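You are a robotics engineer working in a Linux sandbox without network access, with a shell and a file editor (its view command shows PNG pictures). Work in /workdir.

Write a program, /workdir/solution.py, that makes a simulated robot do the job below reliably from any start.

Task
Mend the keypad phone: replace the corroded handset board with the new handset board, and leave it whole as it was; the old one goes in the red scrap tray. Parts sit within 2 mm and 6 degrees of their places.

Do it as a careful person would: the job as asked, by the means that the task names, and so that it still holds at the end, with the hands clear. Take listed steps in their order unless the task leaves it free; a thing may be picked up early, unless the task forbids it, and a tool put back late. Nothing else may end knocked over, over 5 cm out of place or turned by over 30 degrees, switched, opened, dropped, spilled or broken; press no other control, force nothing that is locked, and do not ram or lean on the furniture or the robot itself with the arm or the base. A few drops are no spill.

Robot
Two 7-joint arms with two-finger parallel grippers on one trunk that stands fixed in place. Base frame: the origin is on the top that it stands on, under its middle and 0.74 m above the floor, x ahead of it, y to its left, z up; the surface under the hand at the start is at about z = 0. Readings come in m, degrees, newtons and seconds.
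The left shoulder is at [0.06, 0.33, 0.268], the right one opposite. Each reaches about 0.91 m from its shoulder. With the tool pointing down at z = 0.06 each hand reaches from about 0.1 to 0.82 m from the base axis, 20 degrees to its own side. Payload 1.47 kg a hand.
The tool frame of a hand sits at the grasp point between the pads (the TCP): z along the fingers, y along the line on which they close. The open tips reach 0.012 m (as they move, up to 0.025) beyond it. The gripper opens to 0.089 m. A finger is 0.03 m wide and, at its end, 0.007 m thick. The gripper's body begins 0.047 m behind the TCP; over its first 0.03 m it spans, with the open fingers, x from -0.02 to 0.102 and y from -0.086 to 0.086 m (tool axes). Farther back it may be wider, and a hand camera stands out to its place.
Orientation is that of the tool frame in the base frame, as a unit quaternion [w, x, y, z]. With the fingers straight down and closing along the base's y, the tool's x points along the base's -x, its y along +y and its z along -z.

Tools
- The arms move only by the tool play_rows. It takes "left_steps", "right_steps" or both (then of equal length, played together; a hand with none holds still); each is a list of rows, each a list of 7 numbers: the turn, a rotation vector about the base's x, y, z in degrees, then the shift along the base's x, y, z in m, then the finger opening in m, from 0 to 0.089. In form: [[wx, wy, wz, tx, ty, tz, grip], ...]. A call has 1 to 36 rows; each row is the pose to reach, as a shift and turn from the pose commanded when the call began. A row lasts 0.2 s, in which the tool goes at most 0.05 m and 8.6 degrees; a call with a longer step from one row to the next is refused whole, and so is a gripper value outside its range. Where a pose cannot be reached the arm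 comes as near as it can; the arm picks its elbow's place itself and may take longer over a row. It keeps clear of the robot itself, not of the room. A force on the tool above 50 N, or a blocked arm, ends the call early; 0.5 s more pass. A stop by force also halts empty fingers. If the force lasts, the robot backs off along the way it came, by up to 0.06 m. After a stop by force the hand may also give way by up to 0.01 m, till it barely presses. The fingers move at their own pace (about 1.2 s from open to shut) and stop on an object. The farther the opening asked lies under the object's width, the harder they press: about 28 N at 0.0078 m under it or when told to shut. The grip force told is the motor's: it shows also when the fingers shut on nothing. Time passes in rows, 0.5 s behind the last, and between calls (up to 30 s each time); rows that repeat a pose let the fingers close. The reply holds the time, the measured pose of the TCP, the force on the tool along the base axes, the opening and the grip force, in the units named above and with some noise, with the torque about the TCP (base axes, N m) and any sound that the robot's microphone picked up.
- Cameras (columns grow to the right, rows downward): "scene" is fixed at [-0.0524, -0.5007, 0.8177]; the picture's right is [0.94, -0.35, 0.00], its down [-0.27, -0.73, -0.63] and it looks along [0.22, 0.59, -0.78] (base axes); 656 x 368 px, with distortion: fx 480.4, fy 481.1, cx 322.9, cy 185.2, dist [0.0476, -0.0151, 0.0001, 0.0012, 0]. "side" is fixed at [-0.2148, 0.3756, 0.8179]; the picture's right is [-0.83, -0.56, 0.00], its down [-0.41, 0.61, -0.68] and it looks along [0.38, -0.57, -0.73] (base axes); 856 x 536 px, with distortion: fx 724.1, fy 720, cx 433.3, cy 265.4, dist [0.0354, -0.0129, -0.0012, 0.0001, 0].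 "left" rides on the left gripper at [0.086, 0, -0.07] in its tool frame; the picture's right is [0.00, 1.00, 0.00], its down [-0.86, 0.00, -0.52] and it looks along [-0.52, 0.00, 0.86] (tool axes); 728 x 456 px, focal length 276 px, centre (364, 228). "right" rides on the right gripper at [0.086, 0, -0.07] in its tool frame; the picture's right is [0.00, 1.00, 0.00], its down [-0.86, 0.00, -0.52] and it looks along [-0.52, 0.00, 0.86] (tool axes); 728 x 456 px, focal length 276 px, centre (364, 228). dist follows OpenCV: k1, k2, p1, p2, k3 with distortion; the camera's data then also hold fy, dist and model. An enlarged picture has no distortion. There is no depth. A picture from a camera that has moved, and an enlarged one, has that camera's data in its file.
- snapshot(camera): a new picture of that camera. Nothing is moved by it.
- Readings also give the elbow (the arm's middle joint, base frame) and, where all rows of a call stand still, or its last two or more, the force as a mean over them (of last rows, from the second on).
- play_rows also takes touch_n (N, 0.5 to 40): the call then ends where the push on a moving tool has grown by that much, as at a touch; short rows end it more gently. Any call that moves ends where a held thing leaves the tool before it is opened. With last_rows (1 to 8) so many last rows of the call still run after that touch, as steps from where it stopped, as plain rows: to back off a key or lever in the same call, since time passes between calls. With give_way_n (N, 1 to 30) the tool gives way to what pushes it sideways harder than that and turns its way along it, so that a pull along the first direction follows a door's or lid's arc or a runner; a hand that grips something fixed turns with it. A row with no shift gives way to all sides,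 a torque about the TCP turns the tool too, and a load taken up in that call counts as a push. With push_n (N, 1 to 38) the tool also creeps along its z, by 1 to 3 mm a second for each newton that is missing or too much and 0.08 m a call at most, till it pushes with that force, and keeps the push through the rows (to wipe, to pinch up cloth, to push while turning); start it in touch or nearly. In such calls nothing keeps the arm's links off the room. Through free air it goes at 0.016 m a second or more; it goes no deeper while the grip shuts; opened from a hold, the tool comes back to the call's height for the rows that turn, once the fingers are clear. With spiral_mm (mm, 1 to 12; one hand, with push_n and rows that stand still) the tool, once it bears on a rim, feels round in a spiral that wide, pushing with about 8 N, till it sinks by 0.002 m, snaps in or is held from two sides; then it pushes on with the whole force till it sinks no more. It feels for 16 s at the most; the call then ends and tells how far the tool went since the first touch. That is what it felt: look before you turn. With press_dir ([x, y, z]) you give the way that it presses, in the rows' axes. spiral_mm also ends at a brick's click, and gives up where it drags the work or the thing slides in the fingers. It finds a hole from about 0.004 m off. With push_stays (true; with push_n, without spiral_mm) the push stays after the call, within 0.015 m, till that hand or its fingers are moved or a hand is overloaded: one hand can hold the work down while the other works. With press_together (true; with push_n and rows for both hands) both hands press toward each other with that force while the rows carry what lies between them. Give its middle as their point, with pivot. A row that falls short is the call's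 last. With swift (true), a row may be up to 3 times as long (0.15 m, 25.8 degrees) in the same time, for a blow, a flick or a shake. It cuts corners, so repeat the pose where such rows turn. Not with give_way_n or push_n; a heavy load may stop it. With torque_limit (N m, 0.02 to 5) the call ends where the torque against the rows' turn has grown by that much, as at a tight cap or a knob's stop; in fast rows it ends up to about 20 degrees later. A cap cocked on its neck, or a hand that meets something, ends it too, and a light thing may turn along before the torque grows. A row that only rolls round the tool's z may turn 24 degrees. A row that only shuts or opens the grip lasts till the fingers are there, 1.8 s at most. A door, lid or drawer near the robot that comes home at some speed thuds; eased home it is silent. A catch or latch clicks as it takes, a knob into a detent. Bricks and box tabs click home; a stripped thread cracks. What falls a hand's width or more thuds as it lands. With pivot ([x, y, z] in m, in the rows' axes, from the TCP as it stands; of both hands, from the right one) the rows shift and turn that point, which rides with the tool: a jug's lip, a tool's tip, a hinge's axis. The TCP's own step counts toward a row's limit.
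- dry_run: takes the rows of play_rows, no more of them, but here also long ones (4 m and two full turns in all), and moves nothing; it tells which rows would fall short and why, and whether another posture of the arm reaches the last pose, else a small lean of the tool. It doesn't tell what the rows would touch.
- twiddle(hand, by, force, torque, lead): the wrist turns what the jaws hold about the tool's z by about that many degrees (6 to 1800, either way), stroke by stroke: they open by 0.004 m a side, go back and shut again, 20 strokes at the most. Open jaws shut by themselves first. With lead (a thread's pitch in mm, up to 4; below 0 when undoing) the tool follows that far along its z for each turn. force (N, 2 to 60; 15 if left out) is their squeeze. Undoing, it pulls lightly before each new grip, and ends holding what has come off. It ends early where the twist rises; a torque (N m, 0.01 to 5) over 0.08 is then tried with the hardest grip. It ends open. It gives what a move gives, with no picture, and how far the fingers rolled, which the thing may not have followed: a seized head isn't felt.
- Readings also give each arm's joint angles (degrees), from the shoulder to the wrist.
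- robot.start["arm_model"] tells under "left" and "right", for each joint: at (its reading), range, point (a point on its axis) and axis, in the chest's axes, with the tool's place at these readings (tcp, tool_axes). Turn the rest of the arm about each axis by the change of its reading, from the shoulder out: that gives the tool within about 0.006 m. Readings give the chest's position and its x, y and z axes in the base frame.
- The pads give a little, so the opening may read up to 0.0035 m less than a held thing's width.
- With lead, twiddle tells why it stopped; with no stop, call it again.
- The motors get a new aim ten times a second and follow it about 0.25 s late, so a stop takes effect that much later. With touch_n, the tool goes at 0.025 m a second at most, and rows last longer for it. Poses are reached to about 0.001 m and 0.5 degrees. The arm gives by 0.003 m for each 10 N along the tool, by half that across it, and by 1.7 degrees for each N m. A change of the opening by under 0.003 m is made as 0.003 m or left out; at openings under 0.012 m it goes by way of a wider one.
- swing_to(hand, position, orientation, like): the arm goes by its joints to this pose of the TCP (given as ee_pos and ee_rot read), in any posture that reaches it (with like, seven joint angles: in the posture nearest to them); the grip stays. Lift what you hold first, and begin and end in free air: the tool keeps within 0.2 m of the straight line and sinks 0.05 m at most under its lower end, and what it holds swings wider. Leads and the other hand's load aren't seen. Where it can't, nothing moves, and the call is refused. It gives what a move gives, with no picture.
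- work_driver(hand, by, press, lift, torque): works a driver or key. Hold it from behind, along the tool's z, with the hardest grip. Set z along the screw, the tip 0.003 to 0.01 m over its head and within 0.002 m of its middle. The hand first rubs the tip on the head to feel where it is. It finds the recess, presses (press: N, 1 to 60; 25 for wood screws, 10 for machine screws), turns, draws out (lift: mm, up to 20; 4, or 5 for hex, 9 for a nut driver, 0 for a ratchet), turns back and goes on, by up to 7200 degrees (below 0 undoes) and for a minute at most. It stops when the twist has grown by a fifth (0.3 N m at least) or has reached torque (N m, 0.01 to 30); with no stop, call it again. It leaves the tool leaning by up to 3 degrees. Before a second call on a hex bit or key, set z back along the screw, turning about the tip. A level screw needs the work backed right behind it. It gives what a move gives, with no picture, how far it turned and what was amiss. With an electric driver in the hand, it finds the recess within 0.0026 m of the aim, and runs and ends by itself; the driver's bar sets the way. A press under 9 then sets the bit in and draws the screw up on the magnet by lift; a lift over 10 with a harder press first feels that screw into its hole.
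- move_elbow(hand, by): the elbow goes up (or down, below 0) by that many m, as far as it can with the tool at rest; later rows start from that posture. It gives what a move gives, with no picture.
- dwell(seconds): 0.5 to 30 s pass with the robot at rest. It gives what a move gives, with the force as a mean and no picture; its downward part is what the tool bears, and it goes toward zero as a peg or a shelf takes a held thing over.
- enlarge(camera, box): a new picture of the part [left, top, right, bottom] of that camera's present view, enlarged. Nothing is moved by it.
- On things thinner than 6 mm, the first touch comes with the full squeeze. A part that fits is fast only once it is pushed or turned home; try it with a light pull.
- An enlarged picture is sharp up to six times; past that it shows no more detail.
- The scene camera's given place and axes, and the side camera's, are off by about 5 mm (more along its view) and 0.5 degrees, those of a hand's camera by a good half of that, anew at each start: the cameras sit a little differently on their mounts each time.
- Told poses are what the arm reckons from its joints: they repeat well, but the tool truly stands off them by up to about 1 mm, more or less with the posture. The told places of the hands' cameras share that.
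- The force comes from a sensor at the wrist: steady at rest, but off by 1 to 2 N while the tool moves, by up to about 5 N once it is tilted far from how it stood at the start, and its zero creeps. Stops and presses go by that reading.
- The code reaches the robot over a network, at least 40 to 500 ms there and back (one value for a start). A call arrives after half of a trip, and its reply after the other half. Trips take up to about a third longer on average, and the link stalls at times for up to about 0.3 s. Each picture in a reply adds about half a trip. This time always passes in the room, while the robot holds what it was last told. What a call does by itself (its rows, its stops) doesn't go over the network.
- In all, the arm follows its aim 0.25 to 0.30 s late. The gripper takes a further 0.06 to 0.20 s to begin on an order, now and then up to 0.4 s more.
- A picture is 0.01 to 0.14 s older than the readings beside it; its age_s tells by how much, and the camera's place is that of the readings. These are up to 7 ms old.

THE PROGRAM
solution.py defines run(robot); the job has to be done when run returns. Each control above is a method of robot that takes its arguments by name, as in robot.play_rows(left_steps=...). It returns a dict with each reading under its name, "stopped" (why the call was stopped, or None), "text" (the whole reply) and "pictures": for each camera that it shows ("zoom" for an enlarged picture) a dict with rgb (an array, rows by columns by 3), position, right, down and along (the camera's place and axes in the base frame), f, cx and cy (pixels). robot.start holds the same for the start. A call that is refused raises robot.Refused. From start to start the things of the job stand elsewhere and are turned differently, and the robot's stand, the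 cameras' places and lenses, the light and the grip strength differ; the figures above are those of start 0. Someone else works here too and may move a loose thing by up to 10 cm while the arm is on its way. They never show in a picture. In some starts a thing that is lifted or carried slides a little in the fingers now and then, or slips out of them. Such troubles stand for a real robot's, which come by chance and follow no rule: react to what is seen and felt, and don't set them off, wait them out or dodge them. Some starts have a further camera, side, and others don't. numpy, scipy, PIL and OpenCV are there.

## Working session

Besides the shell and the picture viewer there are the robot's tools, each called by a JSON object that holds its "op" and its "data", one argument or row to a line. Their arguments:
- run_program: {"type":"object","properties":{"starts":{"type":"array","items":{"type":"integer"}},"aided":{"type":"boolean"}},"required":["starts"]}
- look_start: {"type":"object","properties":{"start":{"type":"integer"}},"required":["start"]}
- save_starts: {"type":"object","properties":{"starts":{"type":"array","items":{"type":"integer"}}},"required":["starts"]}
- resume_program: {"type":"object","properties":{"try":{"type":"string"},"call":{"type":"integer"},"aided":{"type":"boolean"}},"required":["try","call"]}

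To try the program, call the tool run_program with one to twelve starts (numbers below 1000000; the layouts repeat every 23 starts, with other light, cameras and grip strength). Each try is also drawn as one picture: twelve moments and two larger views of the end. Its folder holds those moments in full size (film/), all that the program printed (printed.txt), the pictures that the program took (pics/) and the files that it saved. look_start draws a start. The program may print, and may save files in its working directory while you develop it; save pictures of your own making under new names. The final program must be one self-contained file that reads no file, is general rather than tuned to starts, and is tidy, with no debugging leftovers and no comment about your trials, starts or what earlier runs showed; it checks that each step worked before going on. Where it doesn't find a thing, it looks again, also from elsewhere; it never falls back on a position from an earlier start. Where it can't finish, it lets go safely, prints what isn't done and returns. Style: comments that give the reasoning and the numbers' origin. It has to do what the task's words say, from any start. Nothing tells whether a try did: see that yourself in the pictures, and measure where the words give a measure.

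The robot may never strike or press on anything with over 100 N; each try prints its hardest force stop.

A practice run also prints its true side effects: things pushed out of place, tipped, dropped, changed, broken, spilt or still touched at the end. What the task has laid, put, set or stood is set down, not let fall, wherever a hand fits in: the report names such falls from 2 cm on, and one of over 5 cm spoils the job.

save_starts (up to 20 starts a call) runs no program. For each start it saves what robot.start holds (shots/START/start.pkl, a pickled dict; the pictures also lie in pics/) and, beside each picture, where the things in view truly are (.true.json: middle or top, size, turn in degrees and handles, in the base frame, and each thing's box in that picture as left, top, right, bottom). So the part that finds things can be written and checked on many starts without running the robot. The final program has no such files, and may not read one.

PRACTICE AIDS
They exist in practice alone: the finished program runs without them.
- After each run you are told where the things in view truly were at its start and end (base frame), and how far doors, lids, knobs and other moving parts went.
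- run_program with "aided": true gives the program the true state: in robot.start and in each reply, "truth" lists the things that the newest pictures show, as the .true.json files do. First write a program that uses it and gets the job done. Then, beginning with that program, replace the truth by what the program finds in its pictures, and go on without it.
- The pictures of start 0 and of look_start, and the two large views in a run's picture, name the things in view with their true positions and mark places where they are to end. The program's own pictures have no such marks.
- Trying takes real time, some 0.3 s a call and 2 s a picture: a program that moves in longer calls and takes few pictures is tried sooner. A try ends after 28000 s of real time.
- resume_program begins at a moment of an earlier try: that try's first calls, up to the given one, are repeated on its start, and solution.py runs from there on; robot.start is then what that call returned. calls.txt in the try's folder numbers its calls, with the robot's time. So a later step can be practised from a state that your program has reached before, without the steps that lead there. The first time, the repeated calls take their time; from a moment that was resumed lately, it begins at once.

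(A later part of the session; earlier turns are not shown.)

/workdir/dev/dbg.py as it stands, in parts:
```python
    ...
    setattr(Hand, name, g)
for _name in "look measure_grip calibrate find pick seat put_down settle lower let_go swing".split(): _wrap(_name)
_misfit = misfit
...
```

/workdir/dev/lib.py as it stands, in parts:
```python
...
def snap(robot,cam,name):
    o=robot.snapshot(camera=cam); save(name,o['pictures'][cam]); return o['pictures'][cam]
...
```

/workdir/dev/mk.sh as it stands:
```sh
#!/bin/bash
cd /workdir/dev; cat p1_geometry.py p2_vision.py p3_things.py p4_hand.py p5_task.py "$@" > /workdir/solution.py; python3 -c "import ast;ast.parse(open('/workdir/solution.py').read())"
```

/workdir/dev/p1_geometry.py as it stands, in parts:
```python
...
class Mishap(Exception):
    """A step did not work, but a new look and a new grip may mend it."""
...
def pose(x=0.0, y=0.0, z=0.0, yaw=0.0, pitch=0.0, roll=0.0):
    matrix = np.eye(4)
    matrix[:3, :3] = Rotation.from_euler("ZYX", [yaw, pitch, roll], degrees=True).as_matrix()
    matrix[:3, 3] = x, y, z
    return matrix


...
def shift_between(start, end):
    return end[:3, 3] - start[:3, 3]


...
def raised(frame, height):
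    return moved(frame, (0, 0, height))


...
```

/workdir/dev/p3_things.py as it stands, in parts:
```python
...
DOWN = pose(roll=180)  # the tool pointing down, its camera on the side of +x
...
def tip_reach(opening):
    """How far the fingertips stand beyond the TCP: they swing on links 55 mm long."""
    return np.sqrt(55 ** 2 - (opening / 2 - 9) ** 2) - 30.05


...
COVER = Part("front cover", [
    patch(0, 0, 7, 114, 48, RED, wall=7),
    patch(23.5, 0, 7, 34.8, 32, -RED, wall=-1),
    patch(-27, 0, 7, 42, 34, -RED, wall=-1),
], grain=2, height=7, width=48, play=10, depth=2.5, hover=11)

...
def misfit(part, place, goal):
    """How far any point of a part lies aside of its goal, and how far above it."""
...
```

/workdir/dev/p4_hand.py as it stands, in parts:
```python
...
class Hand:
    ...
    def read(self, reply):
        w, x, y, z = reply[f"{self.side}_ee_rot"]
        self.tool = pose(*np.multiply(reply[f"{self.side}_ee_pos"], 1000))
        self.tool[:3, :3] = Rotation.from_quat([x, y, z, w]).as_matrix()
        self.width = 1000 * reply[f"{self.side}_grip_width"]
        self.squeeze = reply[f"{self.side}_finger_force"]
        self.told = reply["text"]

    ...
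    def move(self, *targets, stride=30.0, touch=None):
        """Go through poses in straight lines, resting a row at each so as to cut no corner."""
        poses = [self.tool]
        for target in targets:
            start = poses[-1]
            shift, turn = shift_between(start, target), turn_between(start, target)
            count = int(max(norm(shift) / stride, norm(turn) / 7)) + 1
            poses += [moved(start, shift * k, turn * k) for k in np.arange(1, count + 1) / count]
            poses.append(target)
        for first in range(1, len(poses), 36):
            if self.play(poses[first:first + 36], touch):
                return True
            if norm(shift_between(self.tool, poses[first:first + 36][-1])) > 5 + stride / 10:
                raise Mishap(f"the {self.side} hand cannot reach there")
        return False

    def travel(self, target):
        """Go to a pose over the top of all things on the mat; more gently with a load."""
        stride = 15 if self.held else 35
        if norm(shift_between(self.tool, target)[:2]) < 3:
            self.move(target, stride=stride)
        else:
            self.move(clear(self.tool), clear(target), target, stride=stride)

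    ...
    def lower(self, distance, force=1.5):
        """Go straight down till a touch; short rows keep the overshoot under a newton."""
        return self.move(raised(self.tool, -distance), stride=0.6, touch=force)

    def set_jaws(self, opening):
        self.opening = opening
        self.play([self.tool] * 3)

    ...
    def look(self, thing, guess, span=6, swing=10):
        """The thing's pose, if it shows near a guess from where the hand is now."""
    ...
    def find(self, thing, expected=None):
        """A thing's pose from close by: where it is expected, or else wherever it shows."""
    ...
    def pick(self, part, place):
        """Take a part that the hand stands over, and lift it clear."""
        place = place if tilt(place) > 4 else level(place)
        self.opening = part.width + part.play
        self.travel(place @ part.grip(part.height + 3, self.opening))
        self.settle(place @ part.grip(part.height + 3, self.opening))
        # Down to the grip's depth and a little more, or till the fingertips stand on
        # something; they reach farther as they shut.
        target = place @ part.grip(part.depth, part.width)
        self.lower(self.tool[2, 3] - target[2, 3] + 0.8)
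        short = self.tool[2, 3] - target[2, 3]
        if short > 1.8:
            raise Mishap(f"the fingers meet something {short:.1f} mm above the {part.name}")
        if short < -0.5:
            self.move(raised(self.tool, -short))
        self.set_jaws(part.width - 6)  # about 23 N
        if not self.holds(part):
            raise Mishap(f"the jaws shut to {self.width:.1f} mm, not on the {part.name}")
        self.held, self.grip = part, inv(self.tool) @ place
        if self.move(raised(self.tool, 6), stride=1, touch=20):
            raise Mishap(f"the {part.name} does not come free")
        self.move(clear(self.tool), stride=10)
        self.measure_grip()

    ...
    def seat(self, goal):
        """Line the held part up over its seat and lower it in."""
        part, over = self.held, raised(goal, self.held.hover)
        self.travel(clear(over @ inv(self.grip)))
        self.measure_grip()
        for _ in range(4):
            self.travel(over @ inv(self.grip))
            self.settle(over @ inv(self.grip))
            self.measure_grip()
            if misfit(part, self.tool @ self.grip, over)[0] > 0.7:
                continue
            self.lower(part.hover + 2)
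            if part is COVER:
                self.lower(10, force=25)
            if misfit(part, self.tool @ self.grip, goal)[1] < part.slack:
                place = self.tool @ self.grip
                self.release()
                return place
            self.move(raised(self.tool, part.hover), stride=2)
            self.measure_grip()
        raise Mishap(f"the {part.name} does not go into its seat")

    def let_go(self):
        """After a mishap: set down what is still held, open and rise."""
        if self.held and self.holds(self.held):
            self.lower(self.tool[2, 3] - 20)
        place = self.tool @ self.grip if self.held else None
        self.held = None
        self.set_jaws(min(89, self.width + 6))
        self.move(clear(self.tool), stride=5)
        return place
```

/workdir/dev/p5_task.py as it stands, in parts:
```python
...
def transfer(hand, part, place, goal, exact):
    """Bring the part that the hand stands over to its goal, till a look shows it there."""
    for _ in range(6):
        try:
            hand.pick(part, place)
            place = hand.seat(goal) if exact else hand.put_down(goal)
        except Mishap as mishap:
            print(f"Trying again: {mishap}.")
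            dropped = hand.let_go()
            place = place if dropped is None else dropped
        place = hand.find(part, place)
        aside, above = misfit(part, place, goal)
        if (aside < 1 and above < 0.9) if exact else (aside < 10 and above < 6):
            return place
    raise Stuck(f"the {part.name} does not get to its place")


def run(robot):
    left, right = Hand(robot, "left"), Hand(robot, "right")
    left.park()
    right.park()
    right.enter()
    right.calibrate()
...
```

```bash
cd /workdir; grep -h "heard" runs/015_start0/log.txt runs/017_start0/log.txt | cut -c1-250; python3 - <<'E'
def sub(p,a,b):
    s=open(p).read(); assert s.count(a)==1,(p,a,s.count(a)); open(p,'w').write(s.replace(a,b))
T='dev/p3_things.py'; H='dev/p4_hand.py'; K='dev/p5_task.py'
sub(T,"depth=2.5, hover=11)","depth=2.5, hover=11, slack=2.6)")
sub(H,'''            if norm(shift_between(self.tool, poses[first:first + 36][-1])) > 5 + stride / 10:
''','''            if not touch and norm(shift_between(self.tool, poses[first:first + 36][-1])) > 8:
''')
sub(H,'''            if part is COVER:
                self.lower(10, force=25)
''','')
sub(H,'''        self.set_jaws(part.width - 6)  # about 23 N
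''','''        seen = self.look(part, place)
        if seen is None or misfit(part, seen, place)[0] > 2:
            raise Mishap(f"the {part.name} is no longer where it was seen")
        self.set_jaws(part.width - 8)  # the full grip
''')
sub(H,'''    def let_go(self):''','''    def press(self, spot, opening, force):
        """Push with the fingertips on a spot. Tells whether something was heard to snap."""
        self.opening = opening
        self.travel(raised(spot, 4) @ DOWN @ pose(z=-tip_reach(opening)))
        if not self.lower(7):
            raise Mishap("there is nothing there to press on")
        self.lower(force / 2, force)  # the arm gives by 0.3 mm a newton
        snapped = "heard" in self.told
        self.move(raised(self.tool, 10), stride=5)
        return snapped

    def let_go(self):''')
sub(K,'''        place = hand.find(part, place)
        aside, above = misfit(part, place, goal)
''','''        place = hand.find(part, place)
        aside, above = misfit(part, place, goal)
        if part is COVER and exact:
            for force in (24, 30, 36):
                if aside > 1.2 or above > 2.4:
                    break
                snapped = hand.press(place @ pose(11, 0, 7), 32, force)
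                place = hand.find(part, place)
                aside, above = misfit(part, place, goal)
                if snapped and above < 0.9 or above < 0.5:
                    break
''')
sub('dev/dbg.py','let_go swing','let_go swing press')
E
dev/mk.sh dbg.py
```

```text
      #26 t58 r (190.70 0.80 58.50|0.11 -0.11 0.11) F [0.0, 0.0, 0.0] w48.1 16.4  heard: pop
      #21 t50 r (190.60 0.30 57.40|-0.00 -0.11 0.11) F [-0.1, -0.1, 0.2] w48.1 16.7  heard: pop
```

{"op": "run_program", "data": {
  "starts": [1,2,3,4]
}}

```text
start 1: the program ran to its end; ended at 533 s after 284 calls; force stops 0; side effects: none; picture: runs/019_start1/film.png
truly, at the start (base frame, m): new handset board middle [0.102, -0.14, 0.015], turned -89.0 degrees; keypad middle [0.163, 0.0, 0.031], turned -90.0 degrees; small display middle [0.211, 0.0, 0.029], turned -90.0 degrees; front cover middle [0.19, 0.0, 0.029], turned -90.0 degrees; scrap top [0.267, -0.162, 0.006], turned -110.0 degrees; leaflet middle [0.475, -0.034, 0.133], turned -97.0 degrees; red scrap tray middle [0.267, -0.162, 0.015], turned -110.0 degrees; washer middle [0.247, -0.447, 0.015], turned -90.0 degrees; cream cover rest middle [0.185, 0.185, 0.008], turned -90.0 degrees; washer middle [0.247, -0.492, 0.015], turned -90.0 degrees; clamp jaw middle [0.18, -0.451, 0.015], turned -90.0 degrees; purple board rest middle [0.103, -0.178, 0.008], turned -89.0 degrees
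truly, at the end (base frame, m): new handset board middle [0.19, 0.0, 0.027], turned -90.0 degrees; keypad middle [0.163, 0.0, 0.031], turned -90.0 degrees; small display middle [0.212, 0.0, 0.029], turned -90.0 degrees; receiver capsule middle [0.239, 0.0, 0.029], turned -90.0 degrees; front cover middle [0.148, 0.236, 0.01], turned -90.0 degrees; scrap top [0.268, -0.163, 0.006], turned -110.0 degrees; cream cover rest middle [0.185, 0.185, 0.008], turned -90.0 degrees; mended orange phone middle [0.15, 0.465, 0.008], turned -90.0 degrees; brown return box inner wall middle [0.15, 0.577, 0.002], turned to -0.0 degrees (shut 90.0, open 0.0); brown return box wall top middle [0.15, 0.605, 0.002], turned to -0.0 degrees (shut 90.0, open 0.0); brown return box front wall middle [0.15, 0.632, 0.002], turned to -0.0 degrees (shut 90.0, open 0.0); leaflet middle [0.469, 0.8, 0.133], turned -90.0 degrees; brown return box right side middle [0.271, 0.731, 0.002], turned to 0.0 degrees (shut 90.0, open 0.0); leaflet middle [0.475, -0.034, 0.133], turned -97.0 degrees; brown return box left front ear middle [0.029, 0.631, 0.002], turned to -0.0 degrees (shut 90.0, open 0.0); red scrap tray middle [0.268, -0.163, 0.015], turned -110.0 degrees
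truly, parts that move: brown return box right front ear turns from 90 (shut) to 0 (open) degrees: -0 at the start, -0 to -0 on the way, -0 at the end; brown return box inner wall turns from 90 (shut) to 0 (open) degrees: -0 at the start, -0 to -0 on the way, -0 at the end; brown return box wall top turns from 90 (shut) to 0 (open) degrees: -0 at the start, -0 to -0 on the way, -0 at the end; brown return box front wall turns from 90 (shut) to 0 (open) degrees: -0 at the start, -0 to -0 on the way, -0 at the end; brown return box right side turns from 90 (shut) to 0 (open) degrees: 0 at the start, 0 to 0 on the way, 0 at the end; brown return box left front ear turns from 90 (shut) to 0 (open) degrees: -0 at the start, -0 to -0 on the way, -0 at the end
Trying again: the fingers meet something 6.0 mm above the front cover.
Trying again: the fingers meet something 5.9 mm above the front cover.
Trying again: the fingers meet something 6.8 mm above the front cover.
Trying again: the fingers meet something 5.7 mm above the front cover.
Trying again: the fingers meet something 5.9 mm above the front cover.
Trying again: the fingers meet something 4.9 mm above the front cover.
   try: _run(robot)
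         ~~~~^^^^^^^
  File "solution.py", line 703, in run
    transfer(right, part, right.find(part, places[part]), seats[part], True)
    ~~~~~~~~^^^^^^^^^^^^^^^^^^^^^^^^^^^^^^^^^^^^^^^^^^^^^^^^^^^^^^^^^^^^^^^^
  File "solution.py", line 677, in transfer
    raise Stuck(f"the {part.name} does not get to its place")
<run_path>.Stuck: the front cover does not get to its place

start 2: the program ran to its end; ended at 509 s after 282 calls; force stops 0; side effects: none; picture: runs/019_start2/film.png
truly, at the start (base frame, m): new handset board middle [0.055, -0.126, 0.015], turned -69.0 degrees; keypad middle [0.163, 0.0, 0.031], turned -90.0 degrees; small display middle [0.211, 0.0, 0.029], turned -90.0 degrees; front cover middle [0.19, 0.0, 0.029], turned -90.0 degrees; scrap top [0.273, -0.203, 0.006], turned -111.0 degrees; leaflet middle [0.501, -0.071, 0.133], turned -93.0 degrees; red scrap tray middle [0.273, -0.203, 0.015], turned -111.0 degrees; clamp jaw middle [0.18, -0.451, 0.015], turned -90.0 degrees; cream cover rest middle [0.185, 0.185, 0.008], turned -90.0 degrees; grey clamp rest middle [0.185, -0.515, 0.008], turned -90.0 degrees; leaflet middle [0.469, -0.74, 0.133], turned -90.0 degrees
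truly, at the end (base frame, m): new handset board middle [0.19, 0.0, 0.027], turned -90.0 degrees; keypad middle [0.163, 0.0, 0.031], turned -90.0 degrees; small display middle [0.212, 0.0, 0.029], turned -90.0 degrees; receiver capsule middle [0.239, 0.0, 0.029], turned -90.0 degrees; front cover middle [0.19, 0.0, 0.029], turned -90.0 degrees; corroded handset board middle [0.275, -0.203, 0.007], turned 158.0 degrees; scrap top [0.273, -0.203, 0.006], turned -111.0 degrees; washer middle [0.247, -0.492, 0.015], turned -90.0 degrees; thumb nut middle [0.247, -0.56, 0.014], turned -90.0 degrees; washer middle [0.247, -0.447, 0.015], turned -90.0 degrees; cleaned circuit board middle [0.185, -0.545, 0.015], turned -90.0 degrees; leaflet middle [0.469, -0.74, 0.133], turned -90.0 degrees; clamp jaw middle [0.18, -0.451, 0.015], turned -90.0 degrees; grey clamp rest middle [0.185, -0.515, 0.008], turned -90.0 degrees; mended orange phone middle [0.15, 0.465, 0.008], turned -90.0 degrees; copper heat sink middle [0.12, -0.555, 0.012], turned -90.0 degrees
Trying again: the fingers meet something 6.0 mm above the front cover.

start 3: the program ran to its end; ended at 442 s after 267 calls; force stops 0; side effects: none; picture: runs/019_start3/film.png
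truly, at the start (base frame, m): new handset board middle [0.095, -0.132, 0.015], turned -100.0 degrees; keypad middle [0.163, 0.0, 0.031], turned -90.0 degrees; small display middle [0.211, 0.0, 0.029], turned -90.0 degrees; front cover middle [0.19, 0.0, 0.029], turned -90.0 degrees; scrap top [0.258, -0.142, 0.006], turned -64.0 degrees; leaflet middle [0.486, 0.099, 0.133], turned -88.0 degrees; red scrap tray middle [0.258, -0.142, 0.015], turned -64.0 degrees; cream cover rest middle [0.185, 0.185, 0.008], turned -90.0 degrees; washer middle [0.247, -0.447, 0.015], turned -90.0 degrees; clamp jaw middle [0.18, -0.451, 0.015], turned -90.0 degrees; purple board rest middle [0.089, -0.169, 0.008], turned -100.0 degrees
truly, at the end (base frame, m): new handset board middle [0.19, 0.0, 0.027], turned -90.0 degrees; keypad middle [0.163, 0.0, 0.031], turned -90.0 degrees; small display middle [0.211, 0.0, 0.029], turned -90.0 degrees; receiver capsule middle [0.239, 0.0, 0.029], turned -90.0 degrees; front cover middle [0.19, 0.0, 0.029], turned -90.0 degrees; corroded handset board middle [0.258, -0.142, 0.007], turned -153.0 degrees; scrap top [0.258, -0.142, 0.006], turned -64.0 degrees; washer middle [0.247, -0.492, 0.015], turned -90.0 degrees; thumb nut middle [0.247, -0.56, 0.014], turned -90.0 degrees; washer middle [0.247, -0.447, 0.015], turned -90.0 degrees; cleaned circuit board middle [0.185, -0.545, 0.015], turned -90.0 degrees; leaflet middle [0.469, -0.74, 0.133], turned -90.0 degrees; brown return box right front ear middle [0.271, 0.631, 0.002], turned to -0.0 degrees (shut 90.0, open 0.0); clamp jaw middle [0.18, -0.451, 0.015], turned -90.0 degrees; grey clamp rest middle [0.185, -0.515, 0.008], turned -90.0 degrees; mended orange phone middle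 [0.15, 0.465, 0.008], turned -90.0 degrees
truly, parts that move: brown return box right front ear turns from 90 (shut) to 0 (open) degrees: -0 at the start, -0 to -0 on the way, -0 at the end; brown return box inner wall turns from 90 (shut) to 0 (open) degrees: -0 at the start, -0 to -0 on the way, -0 at the end; brown return box wall top turns from 90 (shut) to 0 (open) degrees: -0 at the start, -0 to -0 on the way, -0 at the end; brown return box front wall turns from 90 (shut) to 0 (open) degrees: -0 at the start, -0 to -0 on the way, -0 at the end; brown return box right side turns from 90 (shut) to 0 (open) degrees: 0 at the start, 0 to 0 on the way, 0 at the end
Trying again: the corroded board does not show in the fingers.
Trying again: the new board does not go into its seat.

start 4: the program ran to its end; ended at 353 s after 196 calls; force stops 0; side effects: none; picture: runs/019_start4/film.png
truly, at the start (base frame, m): new handset board middle [0.114, -0.145, 0.015], turned -90.0 degrees; keypad middle [0.163, 0.0, 0.031], turned -90.0 degrees; small display middle [0.211, 0.0, 0.029], turned -90.0 degrees; front cover middle [0.19, 0.0, 0.029], turned -90.0 degrees; scrap top [0.261, -0.216, 0.006], turned -89.0 degrees; leaflet middle [0.501, 0.066, 0.133], turned -82.0 degrees; red scrap tray middle [0.261, -0.216, 0.015], turned -89.0 degrees; washer middle [0.247, -0.447, 0.015], turned -90.0 degrees; cream cover rest middle [0.185, 0.185, 0.008], turned -90.0 degrees; washer middle [0.247, -0.492, 0.015], turned -90.0 degrees; purple board rest middle [0.114, -0.183, 0.008], turned -90.0 degrees; thumb nut middle [0.247, -0.56, 0.014], turned -90.0 degrees
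truly, at the end (base frame, m): new handset board middle [0.256, -0.217, 0.01], turned -178.0 degrees; keypad middle [0.164, 0.181, 0.01], turned -90.0 degrees; small display middle [0.248, 0.187, 0.009], turned -90.0 degrees; front cover middle [0.151, 0.236, 0.01], turned -90.0 degrees; corroded handset board middle [0.255, -0.218, 0.007], turned -178.0 degrees; scrap top [0.257, -0.212, 0.006], turned -88.0 degrees; red scrap tray middle [0.257, -0.212, 0.015], turned -88.0 degrees; purple board rest middle [0.114, -0.183, 0.008], turned -90.0 degrees; washer middle [0.247, -0.447, 0.015], turned -90.0 degrees; clamp jaw middle [0.18, -0.451, 0.015], turned -90.0 degrees; clamp jaw middle [0.12, -0.451, 0.015], turned -90.0 degrees; washer middle [0.247, -0.492, 0.015], turned -90.0 degrees; grey clamp rest middle [0.185, -0.515, 0.008], turned -90.0 degrees; cleaned circuit board middle [0.185, -0.545, 0.015], turned -90.0 degrees; thumb nut middle [0.247, -0.56, 0.014], turned -90.0 degrees; copper heat sink middle [0.12, -0.555, 0.012], turned -90.0 degrees
truly, parts that move: brown return box right front ear turns from 90 (shut) to 0 (open) degrees: -0 at the start, -0 to -0 on the way, -0 at the end; brown return box inner wall turns from 90 (shut) to 0 (open) degrees: -0 at the start, -0 to -0 on the way, -0 at the end; brown return box wall top turns from 90 (shut) to 0 (open) degrees: -0 at the start, -0 to -0 on the way, -0 at the end; brown return box front wall turns from 90 (shut) to 0 (open) degrees: -0 at the start, -0 to -0 on the way, -0 at the end; brown return box right side turns from 90 (shut) to 0 (open) degrees: 0 at the start, 0 to 0 on the way, 0 at the end
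Trying again: the fingers meet something 3.3 mm above the corroded board.
Trying again: the corroded board is no longer where it was seen.
Trying again: the fingers meet something 2.5 mm above the corroded board.
 call last):
  File "solution.py", line 754, in run
    try: _run(robot)
         ~~~~^^^^^^^
  File "solution.py", line 697, in run
    transfer(left, OLD_BOARD, seat, tray, False)
    ~~~~~~~~^^^^^^^^^^^^^^^^^^^^^^^^^^^^^^^^^^^^
  File "solution.py", line 677, in transfer
    raise Stuck(f"the {part.name} does not get to its place")
<run_path>.Stuck: the corroded board does not get to its place
```

```bash
cd /workdir; for d in $(ls -d runs/* | tail -4); do echo $d; grep -h "heard\|PRINT\|END\|left the" $d/log.txt | cut -c1-250; done
```

```text
runs/019_start1
      #23 t50 r (190.30 -0.10 51.40|0.11 0.00 -0.23) F [0.3, -0.8, 3.0] w48.1 27.5  heard: pop
PRINT Trying again: the fingers meet something 6.0 mm above the front cover.
PRINT Trying again: the fingers meet something 5.9 mm above the front cover.
PRINT Trying again: the fingers meet something 6.8 mm above the front cover.
PRINT Trying again: the fingers meet something 5.7 mm above the front cover.
PRINT Trying again: the fingers meet something 5.9 mm above the front cover.
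PRINT Trying again: the fingers meet something 4.9 mm above the front cover.
END 532.1
runs/019_start2
      #26 t50 r (189.50 -0.20 56.00|-0.11 -0.23 -0.23) F [-0.1, 0.0, 0.1] w48.0 26.1  heard: pop
PRINT Trying again: the fingers meet something 6.0 mm above the front cover.
      #277 t499 r (201.90 1.60 56.60|-0.46 -0.34 -0.11) F [-0.4, -2.2, 4.6] w41.2 2.3 stopped in row 22 (right hand): the force on the tool changed by as much as was asked; the heard: snap
END 509.3
runs/019_start3
      #23 t42 r (190.30 -0.30 57.60|-0.11 -0.11 0.23) F [0.2, 0.1, 0.0] w48.0 19.5  heard: pop
PRINT Trying again: the corroded board does not show in the fingers.
PRINT Trying again: the new board does not go into its seat.
      #262 t434 r (201.50 2.20 57.40|-0.12 -0.23 0.34) F [0.2, -0.1, 3.5] w32.4 0.3 stopped in row 22 (right hand): the force on the tool changed by as much as was asked; the heard: snap
END 442.1
runs/019_start4
      #27 t53 r (190.40 0.50 58.20|-0.11 -0.34 -0.23) F [-0.1, 0.0, -0.2] w48.1 27.0  heard: pop
PRINT Trying again: the fingers meet something 3.3 mm above the corroded board.
PRINT Trying again: the corroded board is no longer where it was seen.
PRINT Trying again: the fingers meet something 2.5 mm above the corroded board.
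END 352.6
```

```bash
cd /workdir; ls dev runs | tail -60; wc -l dev/p*.py dev/dbg.py; cat dev/p1_geometry.py dev/p2_vision.py
```

```text
cal3.py
calj0.pkl
calj1.pkl
calj2.pkl
calj3.pkl
core.py
dbg.py
e1.py
e10.py
e11.py
e12.py
e2.py
e3.py
e4.py
e5.py
e6.py
e7.py
e8.py
e9.py
kin.py
last.sh
lib.py
mk.sh
models.py
mont.py
p1_geometry.py
p2_vision.py
p3_things.py
p4_hand.py
p5_task.py
rect.py
vis.py
vt.py
x1.py
x2.py

runs:
003_start0
004_start0
005_start0
006_start0
007_start0
008_start0
008_start1
008_start2
008_start3
009_start0
010_start0
011_start0
012_start0
013_start0
014_start0
015_start0
016_start0
017_start0
018_start0
019_start1
019_start2
019_start3
019_start4
   82 dev/p1_geometry.py
  148 dev/p2_vision.py
  128 dev/p3_things.py
  293 dev/p4_hand.py
   53 dev/p5_task.py
   52 dev/dbg.py
  756 total
"""Mend the keypad phone: put the new handset board in place of the corroded one.

The phone is a stack in a vice: shell, board, then receiver capsule, display and keypad in
fences on the board, and the front cover, which pulls off and clicks on (see the leaflet).
The right hand lays the upper parts out on the cream rest, the left hand changes the boards,
and the right hand builds the stack up again. Each hand works across the middle, since it
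cannot point down close to its own shoulder.

The fences leave less than a millimetre of play, so every part is measured with the hand's
camera before it is gripped, while it is held, and after it is laid; heights are felt.

Lengths are in mm and angles in degrees; poses are 4 x 4 matrices. A thing's frame lies in
the middle of its underside, with x toward the phone's earpiece and z up.
"""
from dataclasses import dataclass

import cv2
import numpy as np
from numpy.linalg import inv, norm
from scipy.spatial.transform import Rotation


class Mishap(Exception):
    """A step did not work, but a new look and a new grip may mend it."""


class Stuck(Exception):
    """The job cannot go on."""


# ---------------------------------------------------------------------------------- poses

def pose(x=0.0, y=0.0, z=0.0, yaw=0.0, pitch=0.0, roll=0.0):
    matrix = np.eye(4)
    matrix[:3, :3] = Rotation.from_euler("ZYX", [yaw, pitch, roll], degrees=True).as_matrix()
    matrix[:3, 3] = x, y, z
    return matrix


def carry(frame, points):
    """Points given in a frame, in the axes that the frame itself is given in."""
    return np.asarray(points, float) @ frame[:3, :3].T + frame[:3, 3]


def shift_between(start, end):
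    return end[:3, 3] - start[:3, 3]


def turn_between(start, end):
    """The rotation vector, about the base's axes, that leads from one pose to another."""
    return Rotation.from_matrix(end[:3, :3] @ start[:3, :3].T).as_rotvec(degrees=True)


def moved(frame, shift=(0, 0, 0), turn=(0, 0, 0)):
    """A pose shifted along the base's axes and turned about them on its own origin."""
    result = frame.copy()
    result[:3, :3] = Rotation.from_rotvec(turn, degrees=True).as_matrix() @ frame[:3, :3]
    result[:3, 3] += shift
    return result


def raised(frame, height):
    return moved(frame, (0, 0, height))


def heading(frame):
    return np.degrees(np.arctan2(frame[1, 0], frame[0, 0]))


def tilt(frame):
    return np.degrees(np.arccos(np.clip(frame[2, 2], -1, 1)))


def level(frame):
    return pose(*frame[:3, 3], yaw=heading(frame))


def facing(frame, yaw):
    """Of the two poses of a thing that is alike at both ends, the one nearer to a heading."""
    return frame if np.cos(np.radians(heading(frame) - yaw)) >= 0 else frame @ pose(yaw=180)


# --------------------------------------------------------------------------------- seeing
# A thing is known by its edges. Each probe is a short piece of an edge whose inner side has
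# more of some tint than its outer side; that holds in any light and under any colour cast.

LIGHT = np.array([1, 1, 1]) / 3
DARK = -LIGHT
RED = np.array([1, -1, 0])
GREEN = np.array([-0.5, 1, -0.5])
AMBER = np.array([1, 0, -1])
OLIVE = np.array([0, 1, -1])

PROBE = np.dtype([("at", float, 3), ("along", float, 3), ("out", float, 3),
                  ("tint", float, 3), ("size", float), ("wall", float)])


def edge(start, end, out, tint, size, wall=0.0):
    """Probes about every 4 mm along an edge of a feature that is `size` across.

    `wall` is the height of a side of the same tint below the edge (below 0 in a window).
    """
    start, end = np.array(start, float), np.array(end, float)
    count = int(np.clip(norm(end - start) / 4, 1, 10))
    step = (end - start) / count
    return np.array([(start + (i + 0.5) * step, 0.35 * step, out, tint, size, wall)
                     for i in range(count)], PROBE)


def patch(x, y, z, length, width, tint, wall=0.0):
    """Probes round a level rectangle, but for its corners, which may be rounded."""
    middle, size = np.array([x, y, z]), min(length, width)
    sides = []
    for axis, depth, span in (((1, 0, 0), length, width), ((0, 1, 0), width, length)):
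        half = np.cross((0, 0, 1), axis) * (span / 2 - size / 10)
        for out in (np.array(axis), -np.array(axis)):
            centre = middle + out * depth / 2
            sides.append(edge(centre - half, centre + half, out, tint, size, wall))
    return np.concatenate(sides)


class View:
    """An enlarged picture (these have no distortion) and the pose of its camera."""

    def __init__(self, picture, mount_error):
        self.rgb = cv2.GaussianBlur(picture["rgb"].astype(np.float32), (0, 0), 0.8)
        self.focal = picture["f"]
        self.centre = np.array([picture["cx"], picture["cy"]]) - 0.5  # to pixel indices
        self.told = pose(*np.multiply(picture["position"], 1000))
        axes = np.transpose([picture["right"], picture["down"], picture["along"]])
        self.told[:3, :3] = Rotation.from_matrix(axes).as_matrix()
        self.camera = self.told @ mount_error

    def colours(self, points):
        """The colours seen at points in space; NaN outside the picture."""
        local = carry(inv(self.camera), points)
        pixels = self.centre + self.focal * local[..., :2] / np.maximum(local[..., 2:], 1)
        rows = pixels.reshape(-1, points.shape[-2], 2).astype(np.float32)
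        return cv2.remap(self.rgb, rows, None, cv2.INTER_LINEAR,
                         borderValue=(np.nan,) * 3).reshape(points.shape)

    def pixel(self, frame):
        """The size of a pixel at that place."""
        return norm(shift_between(self.camera, frame)) / self.focal

    def candidates(self, probes, frame, span, swing, grain, count):
        """The likeliest poses within `span` and `swing` of a frame, in that frame's plane.

        The picture is laid flat on the plane and the probes are slid and turned over it,
        in steps that move none of them by more than `grain`.
        """
        probes = probes[probes["size"] >= 2 * grain]
        cell = grain / 1.5
        radius = norm(probes["at"][:, :2], axis=1).max()
        reach, margin = int(span / cell) + 1, int((radius + grain) / cell) + 2
        ticks = np.arange(-reach - margin, reach + margin + 1) * cell
        grid = np.broadcast_arrays(ticks[:, None], ticks, probes["at"][:, 2].max())
        plan = cv2.GaussianBlur(self.colours(carry(frame, np.stack(grid, -1))), (0, 0), 0.6)
        tints, which = np.unique(probes["tint"], axis=0, return_inverse=True)
        layers = [plan @ tint.astype(np.float32) for tint in tints]
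        side = 2 * reach + 1
        found = []
        for yaw in np.linspace(-swing, swing, 2 * int(np.radians(swing) * radius / grain) + 3):
            inner, outer = (carry(pose(yaw=yaw), probes["at"] + way * grain * probes["out"])
                            for way in (-1, 1))
            corners = np.rint(np.hstack([inner[:, :2], outer[:, :2]]) / cell).astype(int) + margin
            score = np.zeros((side, side), np.float32)
            for k, (a, b, c, d) in zip(which.ravel(), corners):
                step = layers[k][a:a + side, b:b + side] - layers[k][c:c + side, d:d + side]
                step = np.fmax(step, 0) ** 2
                score += step / (step + 20 ** 2)  # so that no one glaring edge outvotes the rest
            score = cv2.GaussianBlur(score, (0, 0), 1)
            rows, columns = np.nonzero(score == cv2.dilate(score, np.ones((9, 9), np.uint8)))
            for n in np.argsort(-score[rows, columns])[:count]:
                found.append((score[rows[n], columns[n]],
                              (rows[n] - reach) * cell, (columns[n] - reach) * cell, yaw))
        picked = []
        for _, x, y, yaw in sorted(found, reverse=True):
            if len(picked) < count and all(
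                    np.hypot(x - u, y - v) > 4 * grain or np.cos(np.radians(yaw - w)) < 0.8
                    for u, v, w in picked):
                picked.append((x, y, yaw))
        return [frame @ pose(x, y, 0, yaw) for x, y, yaw in picked]

    def edge_offsets(self, probes, frame, reach):
        """How far out from each probe, within `reach`, its edge shows, and whether it does."""
        # Where a wall faces the camera, the outline runs along its foot.
        eye = carry(inv(frame), self.camera[:3, 3])
        in_sight = np.sum((eye - probes["at"]) * probes["out"], 1) * probes["wall"] > 0
        at = carry(frame, probes["at"] - np.outer(in_sight * np.abs(probes["wall"]), (0, 0, 1)))
        along, out = probes["along"] @ frame[:3, :3].T, probes["out"] @ frame[:3, :3].T
        gap = max(reach / 4, 1.5 * self.pixel(frame))
        offsets = np.linspace(-reach, reach, 33)
        lines = at[:, None] + np.linspace(-1, 1, 7)[:, None] * along[:, None]
        inner, outer = (
            self.colours(lines[:, :, None] + (offsets + way * gap)[:, None] * out[:, None, None])
            for way in (-1, 1))
        steps = np.nan_to_num(np.einsum("psc,pc->ps", (inner - outer).mean(1), probes["tint"]))
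        peak, where = steps.max(1), steps.argmax(1)
        weight = np.fmax(steps - 0.7 * peak[:, None], 0)
        weight *= np.abs(offsets - offsets[where, None]) < 2 * gap
        shows = (peak > 8) & (where > 0) & (where < 32)  # 8 levels is well over the grain
        return at, along, out, weight @ offsets / (weight.sum(1) + 1e-9), shows

    def fit(self, probes, guess, grain, lean=3.0, swing=10.0):
        """The pose that lays the probes on their edges, and the share of them that agree.

        Each edge and the camera span a plane in which its probe has to lie. The search for
        edges narrows round by round, stray ones lose their weight, and what the picture
        leaves open stays near the guess (by 20 mm, `lean` and `swing`).
        """
        frame, finest = guess, max(0.4, grain / 5, 2 * self.pixel(guess))
        for reach in (*np.geomspace(1.5 * grain, finest, 5), finest):
            used = probes[probes["size"] >= min(4 / 3 * reach, probes["size"].max())]
            at, along, out, offset, shows = self.edge_offsets(used, frame, reach)
            normal = np.cross(at + offset[:, None] * out - self.camera[:3, 3], along)
            normal /= norm(normal, axis=1, keepdims=True)
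            effect = np.hstack([normal, np.radians(np.cross(at - frame[:3, 3], normal))])
            error = offset * np.sum(normal * out, 1)
            prior = np.diag((reach / 4 / np.array([20, 20, 20, lean, lean, swing])) ** 2)
            back = np.r_[shift_between(frame, guess), turn_between(frame, guess)]
            change = np.zeros(6)
            for scale in np.array([1, 0.5, 0.25, 0.25, 0.25]) * reach:
                weighted = effect.T * shows / (1 + ((effect @ change - error) / scale) ** 2)
                change = np.linalg.solve(weighted @ effect + prior,
                                         weighted @ error + prior @ back)
            frame = moved(frame, change[:3], change[3:])
        return frame, np.mean(shows & (np.abs(effect @ change - error) < reach / 2))
```

```bash
cd /workdir; cat dev/p3_things.py
```

```text
# --------------------------------------------------------------------------------- things
# Sizes are those of the parts themselves, measured on close pictures and with the jaws.

DOWN = pose(roll=180)  # the tool pointing down, its camera on the side of +x
PAD = 15               # half the width of a finger


def tip_reach(opening):
    """How far the fingertips stand beyond the TCP: they swing on links 55 mm long."""
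    return np.sqrt(55 ** 2 - (opening / 2 - 9) ** 2) - 30.05


@dataclass(eq=False)
class Thing:
    name: str
    features: list
    grain: float          # step of the search for it, under half its telling features' size
    alike_ends: bool = False

    def __post_init__(self):
        self.probes = np.concatenate(self.features)


@dataclass(eq=False)
class Part(Thing):
    height: float = 0
    width: float = 0      # where it is gripped
    play: float = 0       # how much wider the jaws open to take it or let it go
    depth: float = 0      # height of the fingers' lowest corner over its underside
    corner: float = PAD   # place of that corner along its x
    pitch: float = 0      # lean of the fingers, which lifts their other corner
    hover: float = 6      # height over its seat at which it clears its neighbours
    slack: float = 1.2    # height over its seat up to which a touch means that it is in
    soft: bool = False

    def grip(self, height, opening):
        """The tool's pose in the part's frame, with the lowest corner at that height."""
        return (pose(self.corner, 0, height, pitch=self.pitch) @ DOWN
                @ pose(-PAD, 0, -tip_reach(opening)))


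# The cover's sides are flush with the shell's, so the pads keep 2.5 mm above the joint.
# The keys stand 8 mm over that joint.
COVER = Part("front cover", [
    patch(0, 0, 7, 114, 48, RED, wall=7),
    patch(23.5, 0, 7, 34.8, 32, -RED, wall=-1),
    patch(-27, 0, 7, 42, 34, -RED, wall=-1),
], grain=2, height=7, width=48, play=10, depth=2.5, hover=11, slack=2.6)

# The keypad's base lies between fences, so it is taken by its keys, with the fingertips
# standing on the base's rim (37 mm wide, 3 mm high).
KEYPAD = Part("keypad", [
    patch(16.6, 11.3, 7, 6.4, 10, GREEN, wall=2),
    patch(16.6, -11.3, 7, 6.4, 10, RED, wall=2),
    *(patch(x, y, 7, 4.4, 2.9, DARK) for x in (8.2, -0.15, -8.6) for y in (0.1, -11.3)),
    patch(-17, 0.1, 7, 4.4, 2.9, DARK),
], grain=1.2, height=7, width=32.8, play=3.2, depth=3, soft=True)

# The gap between the display's fences (1.5 mm high) is hardly wider than a finger: leaning
# by 7 degrees puts one corner down in the gap and the other over the fence.
DISPLAY = Part("display", [
    patch(2.85, 0, 4, 34.5, 32.55, DARK),
    patch(-18.8, 0, 4, 5.1, 21.6, AMBER),
], grain=1.5, height=4, width=36, play=3.5, depth=0.3, corner=10, pitch=7)

CAPSULE = Part("receiver capsule", [
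    patch(0, 0, 4, 6, 14, AMBER),
    *(patch(x, y, 4, 0.9, 0.9, DARK) for x in (-1.2, 1.2) for y in (-5, -3, -1, 1, 3, 5)),
], grain=0.45, alike_ends=True, height=4, width=14, play=6, depth=1, slack=2.7)

# A board is 1 mm thick and can be reached only through a notch in each side of the shell,
# 4 mm deep and just a finger wide: leaning by 12 degrees lets one corner in.
BOARD_GRIP = dict(height=2.5, width=42, play=3.5, depth=-3, corner=11, pitch=12)
OLD_BOARD = Part("corroded board", [
    patch(0, 0, 1, 108, 42, OLIVE, wall=1),
], grain=2, alike_ends=True, **BOARD_GRIP)
NEW_BOARD = Part("new board", [
    patch(0, 0, 1, 108, 42, GREEN, wall=1),
    patch(10.8, -1.05, 1, 8.64, 18.9, LIGHT),
    patch(25.92, 3.15, 1, 12.96, 14.7, -GREEN),
    *(patch(x, y, 1, 4.65, 4.65, LIGHT) for x in (-44, -36, -28, -20, -10) for y in (-12, 0, 12)),
], grain=2, **BOARD_GRIP)

# The frames of the tray and of the rest lie on the surface that takes things.
TRAY = Thing("red scrap tray", [patch(0, 0, 21, 147, 84, RED, wall=25)], 4, alike_ends=True)
REST = Thing("cream rest", [patch(0, 0, 0, 200, 160, AMBER, wall=5)], 4, alike_ends=True)

# Places on the rest, clear of the pedestals along its near edge and a finger's room apart.
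PARKING = {COVER: pose(-35, 50), KEYPAD: pose(-21, -6), DISPLAY: pose(62, 0),
           CAPSULE: pose(62, 55)}

# Where the parts lie on a board, and the board under the cover.
ON_BOARD = {KEYPAD: pose(-27, 0, 1), DISPLAY: pose(21, 0, 1), CAPSULE: pose(49, 0, 1)}


def finger_edges(opening):
    """The outline of the fingers as the hand's camera sees it, in the tool's frame."""
    half, tip = opening / 2, tip_reach(opening)
    return np.concatenate([probes for s in (1, -1) for probes in (
        edge((16, s * (half + 7), tip - 4), (16, s * (half + 7), tip - 17), (0, s, 0), DARK, 7),
        edge((15, s * (half + 3), tip - 1), (15, s * (half + 6), tip - 1), (0.71, 0, 0.71), DARK, 7),
        edge((10, s * half, tip - 1), (-10, s * half, tip - 1), (0, -s, 0), DARK, 7),
        edge((-15, s * half, tip - 7), (-15, s * half, tip - 23), (0, -s, 0), DARK, 7))])


MIDDLE = pose(190, 0, 0)  # of the mat that both hands reach, where a search begins


def clear(tool):
    """A pose of the tool, raised if need be to the height for travelling."""
    return raised(tool, max(0, TRAVEL - tool[2, 3]))


def bounds(probes, frame, margin):
    """The corners of a box round probes, with a margin on all sides."""
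    low, high = probes["at"].min(0) - margin, probes["at"].max(0) + margin
    return carry(frame, [(x, y, z) for x in (low[0], high[0]) for y in (low[1], high[1])
                         for z in (low[2] + margin, high[2] - margin)])


def misfit(part, place, goal):
    """How far any point of a part lies aside of its goal, and how far above it."""
    if part.alike_ends:
        place = facing(place, heading(goal))
    off = carry(place, part.probes["at"]) - carry(goal, part.probes["at"])
    return norm(off[:, :2], axis=1).max(), off[:, 2].max()
```

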